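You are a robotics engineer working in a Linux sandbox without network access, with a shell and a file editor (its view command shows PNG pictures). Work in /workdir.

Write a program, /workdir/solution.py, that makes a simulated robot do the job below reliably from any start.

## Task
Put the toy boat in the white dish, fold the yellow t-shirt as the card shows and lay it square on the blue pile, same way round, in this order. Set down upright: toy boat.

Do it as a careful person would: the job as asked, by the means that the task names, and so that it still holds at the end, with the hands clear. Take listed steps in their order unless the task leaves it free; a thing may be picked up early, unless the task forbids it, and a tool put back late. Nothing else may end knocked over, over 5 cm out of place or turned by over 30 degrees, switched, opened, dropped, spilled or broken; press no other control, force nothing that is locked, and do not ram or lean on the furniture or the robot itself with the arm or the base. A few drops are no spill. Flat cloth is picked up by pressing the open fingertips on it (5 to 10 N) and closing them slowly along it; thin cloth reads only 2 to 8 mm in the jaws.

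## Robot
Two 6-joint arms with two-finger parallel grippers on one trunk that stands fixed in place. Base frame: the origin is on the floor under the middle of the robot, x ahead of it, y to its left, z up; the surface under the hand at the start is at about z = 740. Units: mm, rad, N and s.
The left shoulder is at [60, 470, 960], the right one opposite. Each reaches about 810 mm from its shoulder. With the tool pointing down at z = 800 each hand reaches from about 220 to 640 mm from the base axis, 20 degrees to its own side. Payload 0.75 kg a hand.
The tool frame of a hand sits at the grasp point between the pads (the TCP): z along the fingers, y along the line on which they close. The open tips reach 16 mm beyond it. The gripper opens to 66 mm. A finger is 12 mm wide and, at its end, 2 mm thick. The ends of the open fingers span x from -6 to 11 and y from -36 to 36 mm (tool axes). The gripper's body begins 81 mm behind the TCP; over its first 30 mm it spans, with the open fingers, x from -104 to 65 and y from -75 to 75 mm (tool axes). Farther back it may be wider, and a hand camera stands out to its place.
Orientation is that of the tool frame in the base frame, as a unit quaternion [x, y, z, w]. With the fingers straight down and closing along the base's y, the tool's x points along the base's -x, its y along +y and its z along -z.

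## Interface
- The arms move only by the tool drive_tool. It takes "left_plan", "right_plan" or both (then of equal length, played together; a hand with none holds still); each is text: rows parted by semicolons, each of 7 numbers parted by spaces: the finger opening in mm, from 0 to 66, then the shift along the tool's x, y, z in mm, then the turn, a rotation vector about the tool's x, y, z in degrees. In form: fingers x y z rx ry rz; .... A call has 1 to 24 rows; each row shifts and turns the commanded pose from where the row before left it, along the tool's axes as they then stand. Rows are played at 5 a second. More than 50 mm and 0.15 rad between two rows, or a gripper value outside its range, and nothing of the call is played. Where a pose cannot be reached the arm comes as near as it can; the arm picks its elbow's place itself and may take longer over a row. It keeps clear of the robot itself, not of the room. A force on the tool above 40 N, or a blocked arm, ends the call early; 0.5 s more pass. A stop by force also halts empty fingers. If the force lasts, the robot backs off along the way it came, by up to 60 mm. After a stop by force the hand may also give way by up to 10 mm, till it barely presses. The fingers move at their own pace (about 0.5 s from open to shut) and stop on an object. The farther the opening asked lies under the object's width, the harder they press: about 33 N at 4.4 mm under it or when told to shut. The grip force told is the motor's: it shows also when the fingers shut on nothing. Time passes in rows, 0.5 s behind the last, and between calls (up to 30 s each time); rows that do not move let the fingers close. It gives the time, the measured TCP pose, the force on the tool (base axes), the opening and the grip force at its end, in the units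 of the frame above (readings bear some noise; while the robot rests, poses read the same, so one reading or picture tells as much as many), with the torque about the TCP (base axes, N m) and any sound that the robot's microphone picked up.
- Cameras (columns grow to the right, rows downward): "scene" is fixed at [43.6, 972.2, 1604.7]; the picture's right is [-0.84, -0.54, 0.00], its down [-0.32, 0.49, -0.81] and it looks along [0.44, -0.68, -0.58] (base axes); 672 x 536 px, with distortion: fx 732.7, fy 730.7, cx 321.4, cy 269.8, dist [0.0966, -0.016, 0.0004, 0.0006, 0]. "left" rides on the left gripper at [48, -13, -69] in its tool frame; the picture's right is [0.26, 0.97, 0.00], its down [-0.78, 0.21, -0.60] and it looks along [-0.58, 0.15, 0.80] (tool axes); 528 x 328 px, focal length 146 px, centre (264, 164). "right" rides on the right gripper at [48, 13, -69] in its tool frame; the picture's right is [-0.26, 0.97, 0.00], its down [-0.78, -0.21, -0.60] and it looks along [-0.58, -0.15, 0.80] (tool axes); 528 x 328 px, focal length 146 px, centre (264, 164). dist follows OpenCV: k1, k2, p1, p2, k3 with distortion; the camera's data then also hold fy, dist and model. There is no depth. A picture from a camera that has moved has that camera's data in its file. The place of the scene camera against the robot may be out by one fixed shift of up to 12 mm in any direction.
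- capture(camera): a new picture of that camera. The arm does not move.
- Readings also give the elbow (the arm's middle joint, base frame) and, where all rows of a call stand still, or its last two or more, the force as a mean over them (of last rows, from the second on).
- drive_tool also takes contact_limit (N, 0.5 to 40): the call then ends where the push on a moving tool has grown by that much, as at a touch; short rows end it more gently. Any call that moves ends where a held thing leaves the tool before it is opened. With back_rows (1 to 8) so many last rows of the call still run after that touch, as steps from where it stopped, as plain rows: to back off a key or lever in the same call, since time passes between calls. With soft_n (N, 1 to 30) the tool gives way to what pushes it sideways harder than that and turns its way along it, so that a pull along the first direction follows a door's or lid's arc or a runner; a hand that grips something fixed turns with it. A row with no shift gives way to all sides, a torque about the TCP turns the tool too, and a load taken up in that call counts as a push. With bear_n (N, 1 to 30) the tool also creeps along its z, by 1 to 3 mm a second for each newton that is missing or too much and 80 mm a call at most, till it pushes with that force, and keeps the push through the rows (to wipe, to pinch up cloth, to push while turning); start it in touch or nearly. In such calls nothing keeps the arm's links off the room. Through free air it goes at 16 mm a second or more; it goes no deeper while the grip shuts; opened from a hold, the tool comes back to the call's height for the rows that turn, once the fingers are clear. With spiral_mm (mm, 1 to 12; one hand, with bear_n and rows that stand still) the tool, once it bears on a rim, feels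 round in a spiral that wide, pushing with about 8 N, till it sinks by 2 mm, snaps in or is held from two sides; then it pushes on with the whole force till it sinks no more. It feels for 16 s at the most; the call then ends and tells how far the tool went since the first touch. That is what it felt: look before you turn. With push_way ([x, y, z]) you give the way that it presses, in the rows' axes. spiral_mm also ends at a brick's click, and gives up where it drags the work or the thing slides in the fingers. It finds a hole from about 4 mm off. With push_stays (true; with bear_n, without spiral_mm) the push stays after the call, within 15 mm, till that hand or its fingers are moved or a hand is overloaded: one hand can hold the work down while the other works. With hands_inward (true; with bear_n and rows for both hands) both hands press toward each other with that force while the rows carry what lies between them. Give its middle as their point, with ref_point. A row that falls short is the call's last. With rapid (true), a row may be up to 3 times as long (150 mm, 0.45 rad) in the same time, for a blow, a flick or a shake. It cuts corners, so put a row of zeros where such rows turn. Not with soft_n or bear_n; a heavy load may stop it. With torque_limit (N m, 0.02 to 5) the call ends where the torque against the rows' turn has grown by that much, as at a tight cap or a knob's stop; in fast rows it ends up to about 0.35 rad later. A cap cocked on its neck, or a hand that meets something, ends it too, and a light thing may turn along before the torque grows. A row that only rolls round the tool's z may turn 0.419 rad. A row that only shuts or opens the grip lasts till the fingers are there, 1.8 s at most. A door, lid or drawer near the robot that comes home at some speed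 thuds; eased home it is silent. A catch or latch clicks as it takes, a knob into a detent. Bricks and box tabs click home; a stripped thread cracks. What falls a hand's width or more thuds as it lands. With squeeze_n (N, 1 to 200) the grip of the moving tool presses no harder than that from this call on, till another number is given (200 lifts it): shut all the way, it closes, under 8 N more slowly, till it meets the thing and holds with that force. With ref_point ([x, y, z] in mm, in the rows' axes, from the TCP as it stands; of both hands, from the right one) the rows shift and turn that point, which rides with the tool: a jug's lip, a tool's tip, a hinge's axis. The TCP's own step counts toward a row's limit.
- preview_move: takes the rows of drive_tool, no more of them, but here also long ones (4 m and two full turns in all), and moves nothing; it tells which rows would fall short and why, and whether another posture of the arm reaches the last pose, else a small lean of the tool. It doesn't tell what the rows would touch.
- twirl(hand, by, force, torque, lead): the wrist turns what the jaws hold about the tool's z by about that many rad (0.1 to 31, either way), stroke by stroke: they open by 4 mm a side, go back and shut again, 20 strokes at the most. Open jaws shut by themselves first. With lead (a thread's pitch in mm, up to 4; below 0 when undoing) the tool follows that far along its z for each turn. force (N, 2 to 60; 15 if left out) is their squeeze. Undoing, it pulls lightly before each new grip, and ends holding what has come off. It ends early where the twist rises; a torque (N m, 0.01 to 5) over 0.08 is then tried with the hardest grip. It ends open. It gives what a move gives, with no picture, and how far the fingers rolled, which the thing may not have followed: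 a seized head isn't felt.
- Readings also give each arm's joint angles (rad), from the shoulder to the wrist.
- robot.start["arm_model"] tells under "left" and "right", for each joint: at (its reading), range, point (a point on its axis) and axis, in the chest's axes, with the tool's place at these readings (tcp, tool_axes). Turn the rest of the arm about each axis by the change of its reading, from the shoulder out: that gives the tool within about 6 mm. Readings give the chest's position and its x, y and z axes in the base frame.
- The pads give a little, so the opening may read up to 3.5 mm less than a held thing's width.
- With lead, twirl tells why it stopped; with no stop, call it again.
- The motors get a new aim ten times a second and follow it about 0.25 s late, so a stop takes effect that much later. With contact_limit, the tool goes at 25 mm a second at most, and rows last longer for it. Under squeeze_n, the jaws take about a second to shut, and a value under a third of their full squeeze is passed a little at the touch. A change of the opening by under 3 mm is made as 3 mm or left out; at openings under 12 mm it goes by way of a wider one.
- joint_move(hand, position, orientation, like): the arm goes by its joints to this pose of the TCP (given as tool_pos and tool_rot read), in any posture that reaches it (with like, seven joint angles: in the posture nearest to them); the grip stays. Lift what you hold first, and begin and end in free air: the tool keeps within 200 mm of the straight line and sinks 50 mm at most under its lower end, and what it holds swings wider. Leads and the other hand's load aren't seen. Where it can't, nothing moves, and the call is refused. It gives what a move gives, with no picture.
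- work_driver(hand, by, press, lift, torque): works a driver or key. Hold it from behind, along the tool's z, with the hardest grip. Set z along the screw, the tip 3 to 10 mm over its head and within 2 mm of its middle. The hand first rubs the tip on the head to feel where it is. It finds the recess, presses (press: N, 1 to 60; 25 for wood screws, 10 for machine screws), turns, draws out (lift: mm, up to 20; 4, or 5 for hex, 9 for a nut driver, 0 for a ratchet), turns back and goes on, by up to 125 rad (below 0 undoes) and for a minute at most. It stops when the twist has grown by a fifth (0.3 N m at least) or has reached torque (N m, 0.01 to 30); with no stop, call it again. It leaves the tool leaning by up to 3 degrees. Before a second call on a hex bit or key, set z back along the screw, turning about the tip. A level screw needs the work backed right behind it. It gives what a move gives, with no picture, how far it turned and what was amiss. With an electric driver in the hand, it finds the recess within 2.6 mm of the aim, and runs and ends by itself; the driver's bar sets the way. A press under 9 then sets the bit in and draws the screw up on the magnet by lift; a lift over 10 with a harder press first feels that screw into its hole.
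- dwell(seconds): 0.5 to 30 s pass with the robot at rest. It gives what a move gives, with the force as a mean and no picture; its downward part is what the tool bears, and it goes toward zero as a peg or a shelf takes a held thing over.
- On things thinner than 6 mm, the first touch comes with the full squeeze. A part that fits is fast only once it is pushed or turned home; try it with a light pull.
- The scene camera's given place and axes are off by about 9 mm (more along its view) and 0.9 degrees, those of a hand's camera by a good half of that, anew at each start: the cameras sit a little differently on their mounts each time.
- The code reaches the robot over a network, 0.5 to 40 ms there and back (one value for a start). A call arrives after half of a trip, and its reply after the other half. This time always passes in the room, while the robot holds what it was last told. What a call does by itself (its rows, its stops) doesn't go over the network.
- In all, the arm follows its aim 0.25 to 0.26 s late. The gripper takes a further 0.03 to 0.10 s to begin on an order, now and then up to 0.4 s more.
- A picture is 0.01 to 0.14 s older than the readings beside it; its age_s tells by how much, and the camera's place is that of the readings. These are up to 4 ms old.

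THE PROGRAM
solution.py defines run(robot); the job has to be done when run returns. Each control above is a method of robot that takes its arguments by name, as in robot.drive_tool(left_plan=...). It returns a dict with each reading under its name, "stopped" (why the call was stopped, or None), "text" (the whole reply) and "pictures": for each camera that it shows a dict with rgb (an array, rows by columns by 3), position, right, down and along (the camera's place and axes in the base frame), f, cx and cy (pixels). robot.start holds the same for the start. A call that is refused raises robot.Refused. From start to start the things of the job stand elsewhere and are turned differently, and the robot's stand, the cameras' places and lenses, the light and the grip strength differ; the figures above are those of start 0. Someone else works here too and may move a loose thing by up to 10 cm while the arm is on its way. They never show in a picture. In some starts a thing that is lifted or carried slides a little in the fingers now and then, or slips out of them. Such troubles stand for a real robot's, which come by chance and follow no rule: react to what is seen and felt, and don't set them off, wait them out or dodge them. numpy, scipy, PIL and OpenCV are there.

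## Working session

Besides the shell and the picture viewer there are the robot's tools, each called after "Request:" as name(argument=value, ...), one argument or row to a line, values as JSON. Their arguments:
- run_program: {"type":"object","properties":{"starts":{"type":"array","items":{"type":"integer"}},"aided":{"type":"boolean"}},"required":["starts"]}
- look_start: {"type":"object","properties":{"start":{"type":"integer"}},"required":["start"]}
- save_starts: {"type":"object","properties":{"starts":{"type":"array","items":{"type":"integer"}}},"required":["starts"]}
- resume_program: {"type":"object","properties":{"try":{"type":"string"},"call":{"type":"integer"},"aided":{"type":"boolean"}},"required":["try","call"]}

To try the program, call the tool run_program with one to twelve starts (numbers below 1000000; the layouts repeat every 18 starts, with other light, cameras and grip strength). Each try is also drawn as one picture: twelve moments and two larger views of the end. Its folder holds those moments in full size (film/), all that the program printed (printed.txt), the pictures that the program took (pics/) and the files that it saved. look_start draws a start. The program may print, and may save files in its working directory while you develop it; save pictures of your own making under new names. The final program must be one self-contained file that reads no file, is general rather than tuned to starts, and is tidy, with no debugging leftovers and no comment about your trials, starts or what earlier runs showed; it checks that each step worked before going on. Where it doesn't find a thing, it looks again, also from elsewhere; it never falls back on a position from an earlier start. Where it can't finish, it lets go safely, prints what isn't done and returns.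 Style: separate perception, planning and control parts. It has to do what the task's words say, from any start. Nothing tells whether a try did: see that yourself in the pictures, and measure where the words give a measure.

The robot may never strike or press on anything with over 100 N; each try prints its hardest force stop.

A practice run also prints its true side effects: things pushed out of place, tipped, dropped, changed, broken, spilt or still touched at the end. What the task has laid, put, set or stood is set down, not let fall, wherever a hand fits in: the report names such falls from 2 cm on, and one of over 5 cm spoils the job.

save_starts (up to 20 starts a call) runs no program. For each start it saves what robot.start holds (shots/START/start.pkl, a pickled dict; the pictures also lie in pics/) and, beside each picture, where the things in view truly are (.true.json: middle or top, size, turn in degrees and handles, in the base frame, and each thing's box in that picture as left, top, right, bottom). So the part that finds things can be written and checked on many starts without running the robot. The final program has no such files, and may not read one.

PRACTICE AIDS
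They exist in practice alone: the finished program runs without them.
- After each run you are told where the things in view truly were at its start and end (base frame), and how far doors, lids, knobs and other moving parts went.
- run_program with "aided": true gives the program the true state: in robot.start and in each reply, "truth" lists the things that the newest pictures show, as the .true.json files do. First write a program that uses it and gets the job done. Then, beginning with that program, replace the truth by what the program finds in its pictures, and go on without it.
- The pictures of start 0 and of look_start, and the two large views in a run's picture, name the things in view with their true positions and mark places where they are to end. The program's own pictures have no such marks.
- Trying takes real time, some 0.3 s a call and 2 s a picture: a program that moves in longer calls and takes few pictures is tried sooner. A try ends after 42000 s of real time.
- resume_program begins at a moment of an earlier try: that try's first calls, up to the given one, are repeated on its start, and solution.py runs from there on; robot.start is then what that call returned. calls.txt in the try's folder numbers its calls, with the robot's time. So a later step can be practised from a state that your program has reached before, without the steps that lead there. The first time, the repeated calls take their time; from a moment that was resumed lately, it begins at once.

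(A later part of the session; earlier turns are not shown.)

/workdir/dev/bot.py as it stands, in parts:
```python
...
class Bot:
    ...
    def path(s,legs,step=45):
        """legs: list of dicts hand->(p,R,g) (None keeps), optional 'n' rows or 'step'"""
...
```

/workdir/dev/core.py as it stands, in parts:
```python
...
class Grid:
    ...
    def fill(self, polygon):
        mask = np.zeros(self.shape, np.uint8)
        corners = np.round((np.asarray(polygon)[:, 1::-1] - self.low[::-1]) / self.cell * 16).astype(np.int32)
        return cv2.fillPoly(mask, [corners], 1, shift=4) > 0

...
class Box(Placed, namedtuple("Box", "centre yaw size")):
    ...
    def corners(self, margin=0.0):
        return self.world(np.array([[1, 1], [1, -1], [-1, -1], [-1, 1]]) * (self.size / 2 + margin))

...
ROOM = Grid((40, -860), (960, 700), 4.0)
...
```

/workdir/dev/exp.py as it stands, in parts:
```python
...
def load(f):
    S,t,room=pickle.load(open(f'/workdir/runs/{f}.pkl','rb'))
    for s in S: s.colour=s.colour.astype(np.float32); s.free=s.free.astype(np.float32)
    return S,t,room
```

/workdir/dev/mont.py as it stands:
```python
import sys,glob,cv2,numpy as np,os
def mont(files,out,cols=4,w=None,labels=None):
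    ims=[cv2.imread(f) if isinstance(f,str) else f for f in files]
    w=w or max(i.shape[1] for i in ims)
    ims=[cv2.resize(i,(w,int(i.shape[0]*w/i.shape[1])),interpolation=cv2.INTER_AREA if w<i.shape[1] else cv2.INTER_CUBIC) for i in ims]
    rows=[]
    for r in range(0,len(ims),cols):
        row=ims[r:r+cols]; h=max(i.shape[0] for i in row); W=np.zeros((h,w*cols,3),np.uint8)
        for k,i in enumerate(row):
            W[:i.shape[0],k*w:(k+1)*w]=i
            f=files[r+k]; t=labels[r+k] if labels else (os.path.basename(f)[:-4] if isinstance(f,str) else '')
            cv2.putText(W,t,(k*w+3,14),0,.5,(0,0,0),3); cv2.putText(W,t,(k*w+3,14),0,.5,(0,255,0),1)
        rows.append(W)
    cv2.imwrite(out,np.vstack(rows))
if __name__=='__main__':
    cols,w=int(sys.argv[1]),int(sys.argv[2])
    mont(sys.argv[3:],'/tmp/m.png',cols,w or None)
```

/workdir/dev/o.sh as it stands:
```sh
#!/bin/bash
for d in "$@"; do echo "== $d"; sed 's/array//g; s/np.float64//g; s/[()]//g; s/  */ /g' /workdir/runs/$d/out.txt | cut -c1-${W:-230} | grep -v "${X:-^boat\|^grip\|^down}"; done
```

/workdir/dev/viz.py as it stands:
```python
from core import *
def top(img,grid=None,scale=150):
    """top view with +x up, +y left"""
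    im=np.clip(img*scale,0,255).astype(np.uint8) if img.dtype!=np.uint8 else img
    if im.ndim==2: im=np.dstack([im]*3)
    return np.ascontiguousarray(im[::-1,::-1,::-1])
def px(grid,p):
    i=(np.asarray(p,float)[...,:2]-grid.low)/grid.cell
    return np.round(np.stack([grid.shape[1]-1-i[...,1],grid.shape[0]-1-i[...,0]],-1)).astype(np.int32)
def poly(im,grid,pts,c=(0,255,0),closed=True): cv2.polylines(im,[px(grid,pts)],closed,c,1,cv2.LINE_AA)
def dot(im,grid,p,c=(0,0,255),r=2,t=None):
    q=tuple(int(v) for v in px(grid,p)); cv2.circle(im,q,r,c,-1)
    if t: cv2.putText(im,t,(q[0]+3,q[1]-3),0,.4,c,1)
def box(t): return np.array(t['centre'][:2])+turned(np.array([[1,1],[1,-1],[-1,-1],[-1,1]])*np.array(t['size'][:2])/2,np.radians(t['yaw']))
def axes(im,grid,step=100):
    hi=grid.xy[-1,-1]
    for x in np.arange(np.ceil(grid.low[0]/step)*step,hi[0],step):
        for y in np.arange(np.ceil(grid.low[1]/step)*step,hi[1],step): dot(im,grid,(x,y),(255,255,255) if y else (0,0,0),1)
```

View /tmp/m.png

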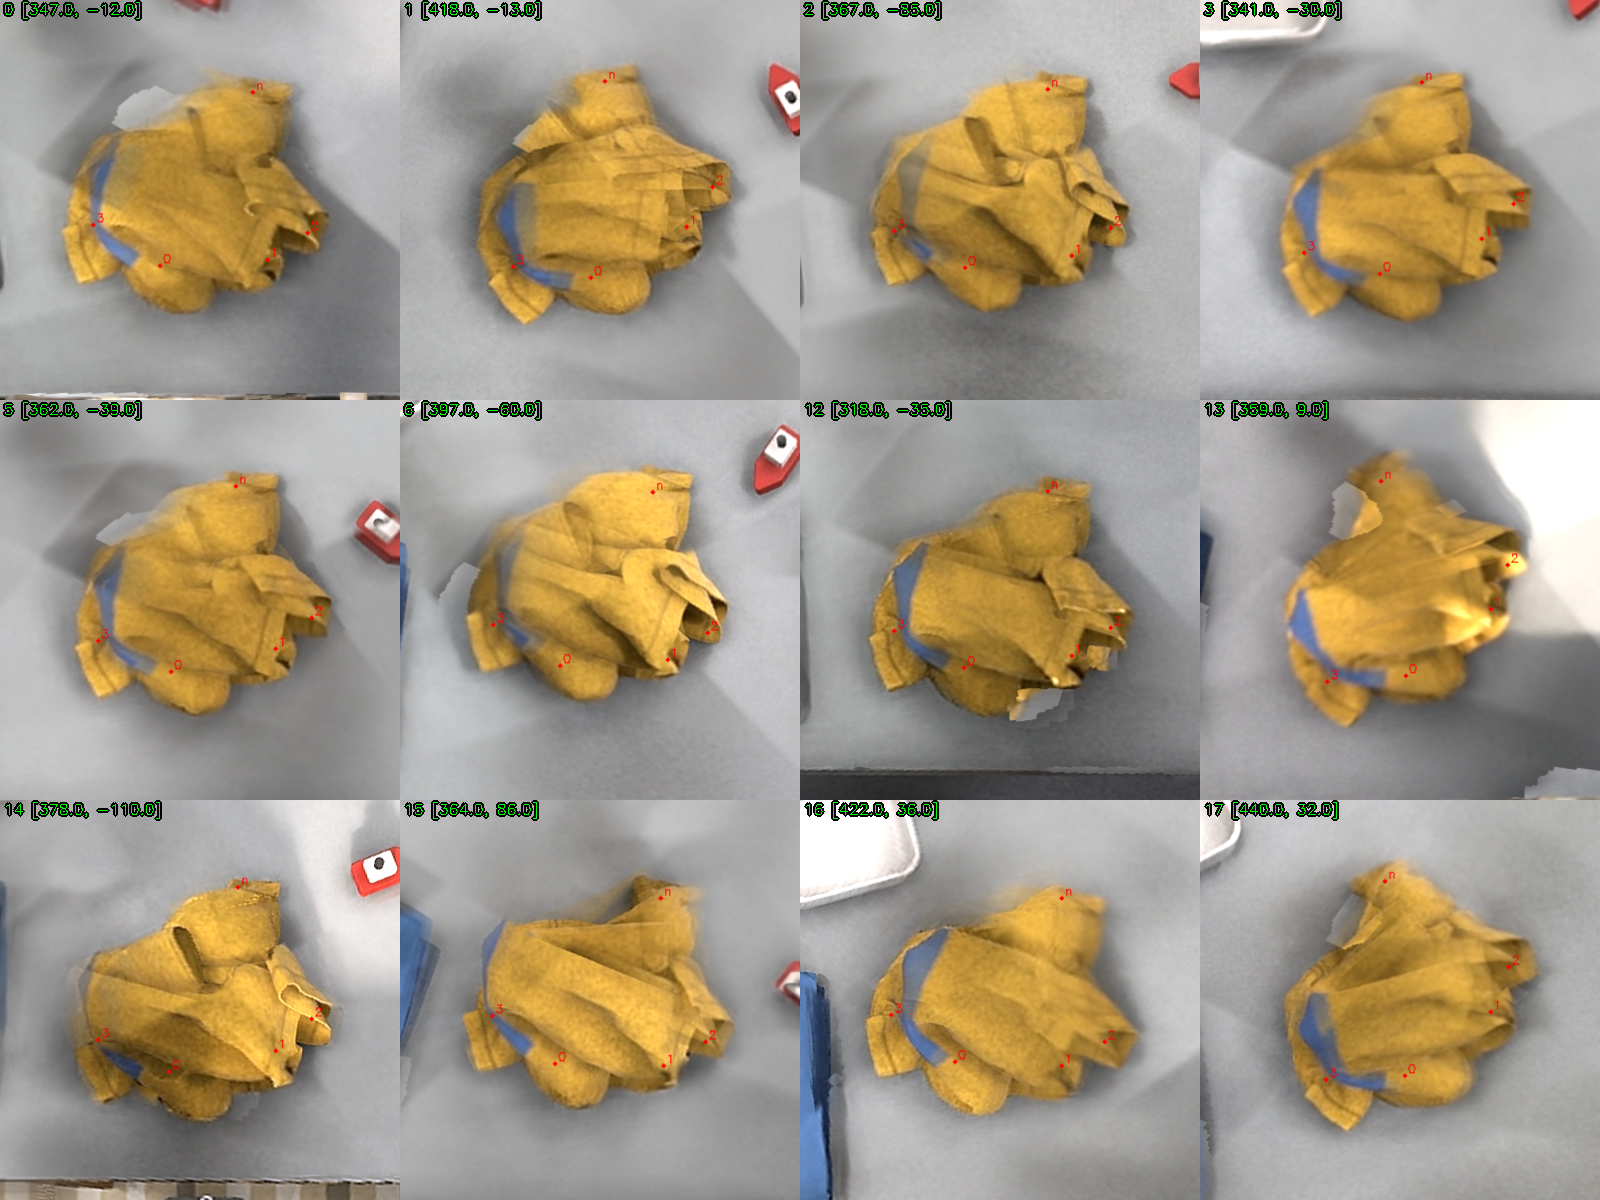

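```bash
cd /workdir; grep -n "bear_n" runs/016_start6/calls.txt | tail -3 | cut -c1-700; dev/o.sh 016_start6 019_start6 | head -70; python3 - <<'E'
import sys; sys.path.insert(0,'/workdir/dev')
from exp import *
rooms=pickle.load(open('/workdir/dev/rooms.pkl','rb'))
for k,(r,m) in sorted(rooms.items()):
    T=ROOM.fill(r.table); xs=[ROOM.xy[T&(np.abs(ROOM.xy[...,1]-y)<3)][:,0].min() for y in(0,-300,-500)]
    print(k,'edge',xs,'ymin',r.table[:,1].min(),'ymax',r.table[:,1].max(),'xmax',r.table[:,0].max(),'pile',r.pile.centre.round(),round(np.degrees(r.pile.yaw)),'dish',r.dish.centre.round(),'card',r.card.corners()[2:].round().ravel(),'heap',ROOM.xy[m].mean(0).round())
E
```

```text
== 016_start6
[9 t=214.6 r=12] frame [ 273.5 -309.3] 41.8 40:131/-135 80:197/-190 120:208/-194 160:196/-189 200:160/-159 240:151/-160 280:159/-159 320:158/-158 360:158/-157 400:158/-152 len 435.0
[9 t=214.6 r=12] lay [[470.0, 87.0, 743.0], [682.0, -145.0, 747.0], [452.0, -351.0, 741.0], [233.0, -83.0, 741.0]] [272.0, -300.0, 742.0] 770.0
[9 t=214.6 r=12] flap {'right': [ 410.2, -133.5], [395.2, -60.5], 42}
 hover 218.6 'right', [-2.3, -0.4, 6.8], [-13. , -6. , 4.1]
 pressed 220.9 'right', [4.8, 3. , 5.9], [-14.3, -5.9, 9.6] 
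 shut 226.4 'right', 4.0, [5.2, 3.4, 5.9]
[23 t=235.6 r=227] frame [ 285.4 -306.1] 40.5 40:136/-134 80:200/-186 120:206/-189 160:196/-183 200:117/-149 240:160/-137 280:158/-125 320:157/-107 360:156/-82 400:157/-80 len 436.0
[23 t=235.6 r=227] r1 [[491.0, 85.0, 744.0], [628.0, -110.0, 771.0], [463.0, -348.0, 741.0], [244.0, -78.0, 741.0]] [284.0, -298.0, 742.0] 774.0
[23 t=235.6 r=227] flap {'right': [ 120. , -177.8], [112. , -24.2], 62.51040078075422}
 hover 239.8 'right', [-3.2, -1.2, 10.7], [-5.6, -0.5, 2.1]
 pressed 242.1 'right', [-2.2, -1.1, 1.9], [-7.1, -0.8, 10. ] 
 shut 243.0 'right', 3.6, [-1.8, -0.4, 2. ]
[37 t=252.4 r=390] frame [ 290. -310.8] 41.2 40:138/-81 80:201/-83 120:212/-83 160:201/-82 200:160/-83 240:147/-87 280:158/-88 320:157/-88 360:156/-79 400:157/-76 len 433.0
[37 t=252.4 r=390] r2 [[491.0, 83.0, 746.0], [622.0, -107.0, 775.0], [390.0, -268.0, 759.0], [244.0, -78.0, 741.0]] [289.0, -301.0, 742.0] 779.0
[37 t=252.4 r=390] shift [ 0. 25.]
[37 t=252.4 r=390] flap {'right': [120. , 201.5], [120. , -3.5], 79.58093499823752, 'left': [411.9, 140.6], [411.9, 51.4], 42}
 hover 258.3 'right', [-0.7, -1.7, 8. ], [ 4.6, 6.7, -2.6] 'left', [-2.3, 1. , 8.1], [-8. , 9.5, 2.6]
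 pressed 260.6 'right', [1. , 1.6, 4.5], [-1.3, -3.3, 10.6] 'left', [ 3.1, -4.2, 4.1], [-9.3, 10.1, 10.8] 
 shut 266.1 'right', 4.4, [0.9, 1.6, 4.6] 'left', 3.2, [ 3.7, -7.2, 4.3]
[56 t=284.8 r=805] frame [ 273.3 -270.4] 38.8 40:58/-87 80:64/-88 120:67/-88 160:70/-86 200:74/-87 240:77/-89 280:81/-89 320:87/-86 360:88/-78 400:89/-72 len 439.0
[56 t=284.8 r=805] l [[563.0, 33.0, 762.0], [614.0, -76.0, 776.0], [378.0, -237.0, 760.0], [369.0, -190.0, 771.0]] [273.0, -266.0, 742.0] 784.0
[56 t=284.8 r=805] hem [415.2 69. ] [413.4 -52.2]
 hover 289.0 'left', [-1.4, 3.4, 6.3], [-8.8, 8.8, 2.1] 'right', [-1.1, -0.3, 10.3], [-9.7, -7.4, 6.1]
 pressed 291.2 'left', [ 4.2, -2.7, 4.9], [-8.7, 8.9, 9.8] 'right', [4.6, 3.4, 9.1], [-6. , -2.6, 11.5] 
 shut 296.8 'left', 3.2, [ 3.4, -6.7, 5.2] 'right', 7.8, [ 9.5, -1.2, 9.4]
[72 t=310.6 r=1150] frame [ 273.3 -270.4] 38.8 40:74/-101 80:72/-105 120:72/-103 160:73/-103 200:60/32 len 199.0
[72 t=310.6 r=1150] h [[233.0, -255.0, 742.0], [346.0, -300.0, 781.0], [375.0, -249.0, 759.0], [364.0, -208.0, 769.0]] [274.0, -262.0, 742.0] 798.0
== 019_start6
 hover 320.0 'left', [-2.5, 1.3, 5.7], [-5.4, 9.1, 0.3] 'right', [-1.4, -0. , 12. ], [-9.5, -3.1, 3.5]
 pressed 322.3 'left', [-0.3, -3.5, 3.3], [-7.8, 17.2, 10.1] 'right', [2.1, 2.7, 6.1], [-7.3, -1.7, 11. ] 
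 shut 327.8 'left', 0.0, [11.1, 0.6, 3.1] 'right', 7.4, [4.9, 2.7, 6.4]
[18 t=340.2 r=286] laid [286.4 221.3 797.7] [276.4 69.2 802.4] {'left': 0.0, 'right': 6.8}
[25 t=347.2 r=309] box Boxcentre=[403., 83.], yaw=-0.7853981633974483, size=[116., 181.]
[25 t=347.2 r=309] pile [[418.0, 83.0, 743.0], [366.0, 56.0, 741.0], [350.0, 98.0, 762.0], [535.0, 78.0, 741.0]] [430.0, 52.0, 742.0] 820.0
 hover 351.8 'left', [-3.3, 1.6, 8. ], [-6.4, 5.2, 0.6]
 pressed 354.0 'left', [-0.1, -1.2, 2.5], [-6.5, 5.3, 10.4] 
 shut 355.8 'left', 6.8, [ 1.5, -3.8, 2.5]
[38 t=363.7 r=483] box Boxcentre=[416.1, 171.6], yaw=-0.31561561500108937, size=[159.2, 188.5]
[38 t=363.7 r=483] slid [[425.0, 183.0, 742.0], [392.0, 129.0, 741.0], [361.0, 164.0, 764.0], [515.0, 216.0, 741.0]] [450.0, 152.0, 742.0] 816.0
0 edge [np.float64(176.0), np.float64(176.0), np.float64(180.0)] ymin -860.0 ymax 456.0 xmax 960.0 pile [348. 273.] 15 dish [560. 222.] card [ 737. -110.  874.  335.] heap [341. -12.]
1 edge [np.float64(176.0), np.float64(176.0), np.float64(176.0)] ymin -860.0 ymax 452.0 xmax 960.0 pile [337. 289.] -4 dish [571. 228.] card [742. -47. 838. 411.] heap [415. -17.]
2 edge [np.float64(180.0), np.float64(176.0), np.float64(176.0)] ymin -860.0 ymax 348.0 xmax 960.0 pile [357. 194.] 11 dish [631. 127.] card [ 748. -236.  716.  198.] heap [367. -87.]
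3 edge [np.float64(160.0), np.float64(140.0), np.float64(132.0)] ymin -860.0 ymax 396.0 xmax 960.0 pile [311. 258.] -2 dish [525.  94.] card [ 690. -222.  640.  211.] heap [334. -38.]
4 edge [np.float64(224.0), np.float64(164.0), np.float64(152.0)] ymin -860.0 ymax 320.0 xmax 960.0 pile [543. 133.] -44 dish [648. -90.] card [ 516. -422.  810.  -89.] heap [ 280. -103.]
5 edge [np.float64(176.0), np.float64(176.0), np.float64(176.0)] ymin -860.0 ymax 448.0 xmax 960.0 pile [340. 311.] -1 dish [654. 173.] card [ 784. -130.  816.  313.] heap [358. -44.]
6 edge [np.float64(184.0), np.float64(188.0), np.float64(188.0)] ymin -860.0 ymax 348.0 xmax 960.0 pile [353. 202.] -3 dish [591. 151.] card [ 794. -303.  801.  139.] heap [404. -60.]
7 edge [np.float64(180.0), np.float64(184.0), np.float64(188.0)] ymin -860.0 ymax 556.0 xmax 960.0 pile [390. 374.] -15 dish [667. 268.] card [ 806. -118.  762.  353.] heap [336.  84.]
8 edge [np.float64(180.0), np.float64(180.0), np.float64(184.0)] ymin -860.0 ymax 552.0 xmax 960.0 pile [392. 404.] -8 dish [607. 293.] card [720.  10. 776. 453.] heap [387. 103.]
9 edge [np.float64(172.0), np.float64(172.0), np.float64(172.0)] ymin -860.0 ymax 452.0 xmax 960.0 pile [342. 301.] 2 dish [590. 211.] card [ 824. -205.  770.  244.] heap [415.  44.]
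10 edge [np.float64(172.0), np.float64(172.0), np.float64(176.0)] ymin -860.0 ymax 456.0 xmax 960.0 pile [348. 290.] 7 dish [564. 265.] card [864. -97. 706. 349.] heap [399.   5.]
11 edge [np.float64(172.0), np.float64(172.0), np.float64(172.0)] ymin -860.0 ymax 452.0 xmax 960.0 pile [340. 304.] 1 dish [570. 131.] card [ 815. -155.  725.  295.] heap [414.  12.]
12 edge [np.float64(160.0), np.float64(144.0), np.float64(136.0)] ymin -860.0 ymax 408.0 xmax 960.0 pile [307. 236.] 4 dish [578. 168.] card [ 680. -173.  722.  284.] heap [311. -38.]
13 edge [np.float64(184.0), np.float64(184.0), np.float64(184.0)] ymin -860.0 ymax 460.0 xmax 960.0 pile [346. 281.] -7 dish [635. 191.] card [ 860. -131.  733.  300.] heap [368.   0.]
14 edge [np.float64(220.0), np.float64(216.0), np.float64(216.0)] ymin -860.0 ymax 296.0 xmax 960.0 pile [381. 157.] 0 dish [611.  83.] card [ 808. -236.  729.  200.] heap [ 370. -112.]
15 edge [np.float64(140.0), np.float64(116.0), np.float64(100.0)] ymin -860.0 ymax 500.0 xmax 960.0 pile [356. 345.] -12 dish [618. 208.] card [ 767. -209.  720.  250.] heap [361.  87.]
16 edge [np.float64(172.0), np.float64(172.0), np.float64(172.0)] ymin -860.0 ymax 448.0 xmax 960.0 pile [340. 273.] 7 dish [563. 172.] card [656. -88. 691. 385.] heap [414.  28.]
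17 edge [np.float64(180.0), np.float64(180.0), np.float64(180.0)] ymin -860.0 ymax 448.0 xmax 960.0 pile [350. 301.] 8 dish [593. 237.] card [807. -92. 706. 356.] heap [445.  16.]
```

```bash
cd /workdir; sed -n '170,182p' runs/016_start6/calls.txt | cut -c1-400; cat dev/lay1.py; grep -h '"bear_n"' -A1 runs/016_start6/calls.log | head -2 | cut -c1-1500
```

```text
170 220.9 s drive_tool
171 226.4 s drive_tool
172 228.5 s drive_tool
173 230.3 s drive_tool
174 231.2 s drive_tool
175 231.9 s joint_move
176 234.1 s drive_tool
177 234.1 s capture
178 235.6 s drive_tool
179 235.7 s capture
180 238.2 s drive_tool
181 239.1 s drive_tool
182 239.8 s drive_tool
from harness import *
from core import *
from viz import *
from mont import mont
rooms=pickle.load(open('rooms.pkl','rb'))
half=np.array([[0,52],[45,135],[110,222],[190,195],[180,158],[430,156]],float)
T=np.vstack([half,half[::-1]*[1,-1]]); dense=np.concatenate([np.linspace(a,b,5)[:-1] for a,b in zip(T,np.roll(T,-1,0))])
ims=[];G=Grid((100,-620),(860,520),3)
for s,(room,heap) in rooms.items():
    edge=ROOM.depth(ROOM.fill(room.table)); best=(-1e9,)
    K=Grid((180,-420),(380,0),8).xy.reshape(-1,2)
    for th in np.radians(np.arange(-20,61,3)):
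        W=lambda p: K[:,None]+turned(np.array(p,float).reshape(-1,2),th)
        P=W(dense); sh=lambda h,p:norm(W(p)-SHOULDER[h][:2]).max(axis=1)
        m=np.stack([room.pile.distance(P).min(1)-0,room.dish.distance(P).min(1)-12,room.card.distance(P).min(1)-10,ROOM.sample(edge,P).min(1)+30,
          ROOM.sample(edge,W([[10,-91],[10,91]])).min(1)+10,
          712-sh('left',[10,146]),722-sh('left',[[415,78],[35,78],[420,146]]),722-sh('right',[[420,-146],[415,-78],[418,36]]),
          np.maximum(722-sh('right',[418,146]),722-sh('left',[418,36]))])
        c=m.min(0); i=c.argmax()
        if c[i]>best[0]: best=(c[i],K[i],th,m[:,i])
    print(s,'%.0f'%best[0],best[1],round(np.degrees(best[2])),best[3])
    im=np.full(G.shape+(3,),255,np.uint8)
    for p,c in((room.table,(0,0,0)),(room.pile.corners(),(255,0,0)),(room.dish.corners(),(0,0,255)),(room.card.corners(),(0,150,0)),(best[1]+turned(T,best[2]),(0,150,220))): poly(im,G,p,c)
    for h in HANDS: poly(im,G,SHOULDER[h][:2]+720*direction(np.linspace(0,6.3,90)).T,(180,180,180))
    ims.append(im)
mont(ims,'/tmp/m.png',5,300,[str(s) for s in rooms])
{"n": 14, "name": "drive_tool", "real": 81.6, "kw": {"right_plan": "30.0 0.00 0.00 -0.00 -0.000 0.000 0.000;30.0 0.00 0.00 -0.00 -0.000 0.000 0.000;30.0 0.00 0.00 -0.00 -0.000 0.000 0.000;30.0 0.00 0.00 -0.00 -0.000 0.000 0.000", "bear_n": 7.0}, "r": {"stopped": null, "time_s": 220.9, "left_tool_pos": [324.6, 376.8, 993.3], "left_tool_rot": [0.146, 0.989, 0.027, -0.019], "left_wrist_force": [6.2, -4.1, 1.4], "left_mean force": [6.35, -3.86, 1.05], "left_wrist_torque": [-0.1, -0.13, 0.15], "left_opening": 23.8, "left_grasp_force": 0.0, "left_joint angles": [0.37, -0.199, 0.0, 2.016, -0.045, 1.374, 0.084], "left_elbow": [59.0, 470.0, 1266.2], "right_tool_pos": [658.3, -143.1, 754.8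], "right_tool_rot": [-0.334, 0.895, 0.105, 0.276], "right_wrist_force": [-14.3, -5.9, 9.6], "right_mean force": [-14.25, -5.91, 10.96], "right_wrist_torque": [0.1, -0.08, -0.07], "right_opening": 30.0, "right_grasp_force": 0.8, "right_joint angles": [0.457, 1.121, 0.0, 0.853, 0.262, 0.6, -0.433], "right_elbow": [325.8, -338.8, 1037.1], "right joints allow a turn about the tool's z of": [3.491, -2.618], "chest position": [0.0, 0.0, 960.0], "chest axes": [[1.0, 0.0, 0.0002], [0.0, 1.0, 0.0], [-0.0002, 0.0, 1.0]]}, "shirt": null}
{"n": 15, "name": "drive_tool", "real": 149.0, "kw": {"right_plan": "0.0 0.00 0.00 -0.00 -0.000 0.000 0.000", "squeeze_n": 200}, "r": {"stopped": null, "time_s": 226.4, "left_tool_pos": [324.6, 376.8, 993.3], "left_tool_rot": [0.146, 0.989, 0.027, -0.019], "left_wrist_force": [6.2, -4.1, 0.8], "left_mean force": [6.6, -3.95, 0.67], "left_wrist_torque": [-0.06, -0.08, 0.15], "left_opening": 23.8, "left_grasp_force": 0.1, "left_joint angles": [0.37, -0.199, 0.0, 2.016, -0.045, 1.374, 0.084], "left_elbow": [59.0, 470.0, 1266.2], "right_tool_pos": [658.7, -142.8, 754.8], "right_tool_rot": [-0.336, 0.895, 0.104, 0.276], "right_wrist_force": [-12.3, -5.3, 9.7], "right_mean force": [-12.69, -5.73, 9.7], "right_wrist_torque": [-0.03, 0.04, 0.11], "right_opening": 4.0, "right_grasp_force": 5.6, "right_joint angles": [0.457, 1.124, 0.0, 0.845, 0.258, 0.607, -0.431], "right_elbow": [326.1, -339.0, 1036.2], "right joints allow a turn about the tool's z of": [3.491, -2.618], "chest position": [0.1, 0.0, 960.0], "chest axes": [[1.0, 0.0, 0.0002], [0.0, 1.0, 0.0], [-0.0002, 0.0, 1.0]]}, "shirt": null}
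```

```bash
cd /workdir; python3 - <<'E'
import json,glob
for f in ['006_start6','007_start6','008_start6','016_start6','017_start6','019_start6']:
    L=[json.loads(l) for l in open(f'runs/{f}/calls.log')]
    for a,b,c in zip(L,L[1:],L[2:]):
        if 'bear_n' in a['kw']:
            hs=[h for h in('left','right') if h+'_plan' in b['kw']]
            print(f,round(b['r']['time_s']-a['r']['time_s'],1),round(b['real']-a['real']),{k:v for k,v in b['kw'].items() if 'plan' not in k},[(h,b['r'][h+'_opening'],b['r'][h+'_grasp_force'],c['r'][h+'_opening'],c['r'][h+'_grasp_force']) for h in hs],'next',round(c['r']['time_s']-b['r']['time_s'],1),round(c['real']-b['real']))
E
cd dev; python3 lay1.py
```

```text
016_start6 5.5 67 {'squeeze_n': 200} [('right', 4.0, 5.6, 4.0, 5.1)] next 2.1 30
016_start6 0.9 13 {'squeeze_n': 200} [('right', 3.6, 25.3, 3.6, 26.2)] next 2.9 50
016_start6 5.5 111 {'squeeze_n': 200} [('left', 3.2, 7.7, 2.8, 5.7), ('right', 4.4, 26.1, 4.2, 25.9)] next 1.1 22
016_start6 5.6 91 {'squeeze_n': 200} [('left', 3.2, 26.3, 3.2, 26.3), ('right', 7.8, 12.3, 7.2, 10.9)] next 3.5 59
017_start6 1.7 40 {'squeeze_n': 200} [('right', 9.0, 26.4, 9.0, 26.2)] next 1.7 42
017_start6 2.0 63 {'squeeze_n': 200} [('left', 11.0, 24.3, 10.4, 22.9)] next 3.1 94
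019_start6 5.5 76 {'squeeze_n': 200} [('left', 0.0, 20.1, 0.0, 20.3), ('right', 7.4, 11.5, 6.8, 9.6)] next 3.6 41
019_start6 1.8 29 {'squeeze_n': 200} [('left', 6.8, 19.4, 6.8, 18.7)] next 2.9 51
0 31 [ 244. -284.] 37 [116.1  53.9  58.8  54.2  33.2  72.1  31.4  34.5  36. ]
1 31 [ 244. -284.] 37 [105.6  76.8 104.5  54.2  33.2  72.1  31.4  34.5  36. ]
2 30 [ 244. -284.] 37 [30.  41.8 50.  54.2 33.2 72.1 31.4 34.5 36. ]
3 11 [ 188. -316.] 34 [117.5  10.8  46.   31.1  13.2  50.4  11.1 103.2  79.2]
4 5 [ 204. -316.] 31 [10.9  5.1 15.6 12.5  9.7 51.7  8.2 93.  68.6]
5 31 [ 244. -284.] 37 [127.   87.3  94.9  54.2  33.2  72.1  31.4  34.5  36. ]
6 27 [ 252. -284.] 37 [41.3 32.3 97.2 54.2 29.2 70.7 29.4 27.5 30.2]
7 27 [ 252. -284.] 37 [159.2 148.2 111.   58.2  33.2  70.7  29.4  27.5  30.2]
8 29 [ 244. -284.] 37 [198.4 137.  120.2  50.2  29.2  72.1  31.4  34.5  36. ]
9 32 [ 236. -260.] 34 [110.9  57.  126.2  57.8  33.4 100.   56.4  31.6  36.5]
10 32 [ 236. -260.] 34 [107.6  78.6 181.1  57.8  33.4 100.   56.4  31.6  36.5]
11 27 [ 244. -284.] 43 [ 90.6  29.4 127.5  33.   29.3  65.1  31.   27.2  79.9]
12 35 [ 212. -284.] 28 [133.1  39.2  39.7  68.   39.   84.8  34.6  69.6  39.3]
13 27 [ 252. -284.] 37 [ 95.6  80.1 159.2  54.2  33.2  70.7  29.4  27.5  30.2]
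14 9 [ 260. -300.] 34 [33.5  9.2 84.5 33.8 11.8 56.3 11.6 31.2 20.9]
15 53 [ 212. -268.] 37 [118.6 100.7  99.8  62.2  53.2  92.4  54.   52.6  70.1]
16 27 [ 228. -292.] 31 [144.5  27.5  42.9  57.   29.7  72.2  26.7  60.4  34.8]
17 29 [ 244. -284.] 37 [128.5  94.6 128.3  50.2  29.2  72.1  31.4  34.5  36. ]
```

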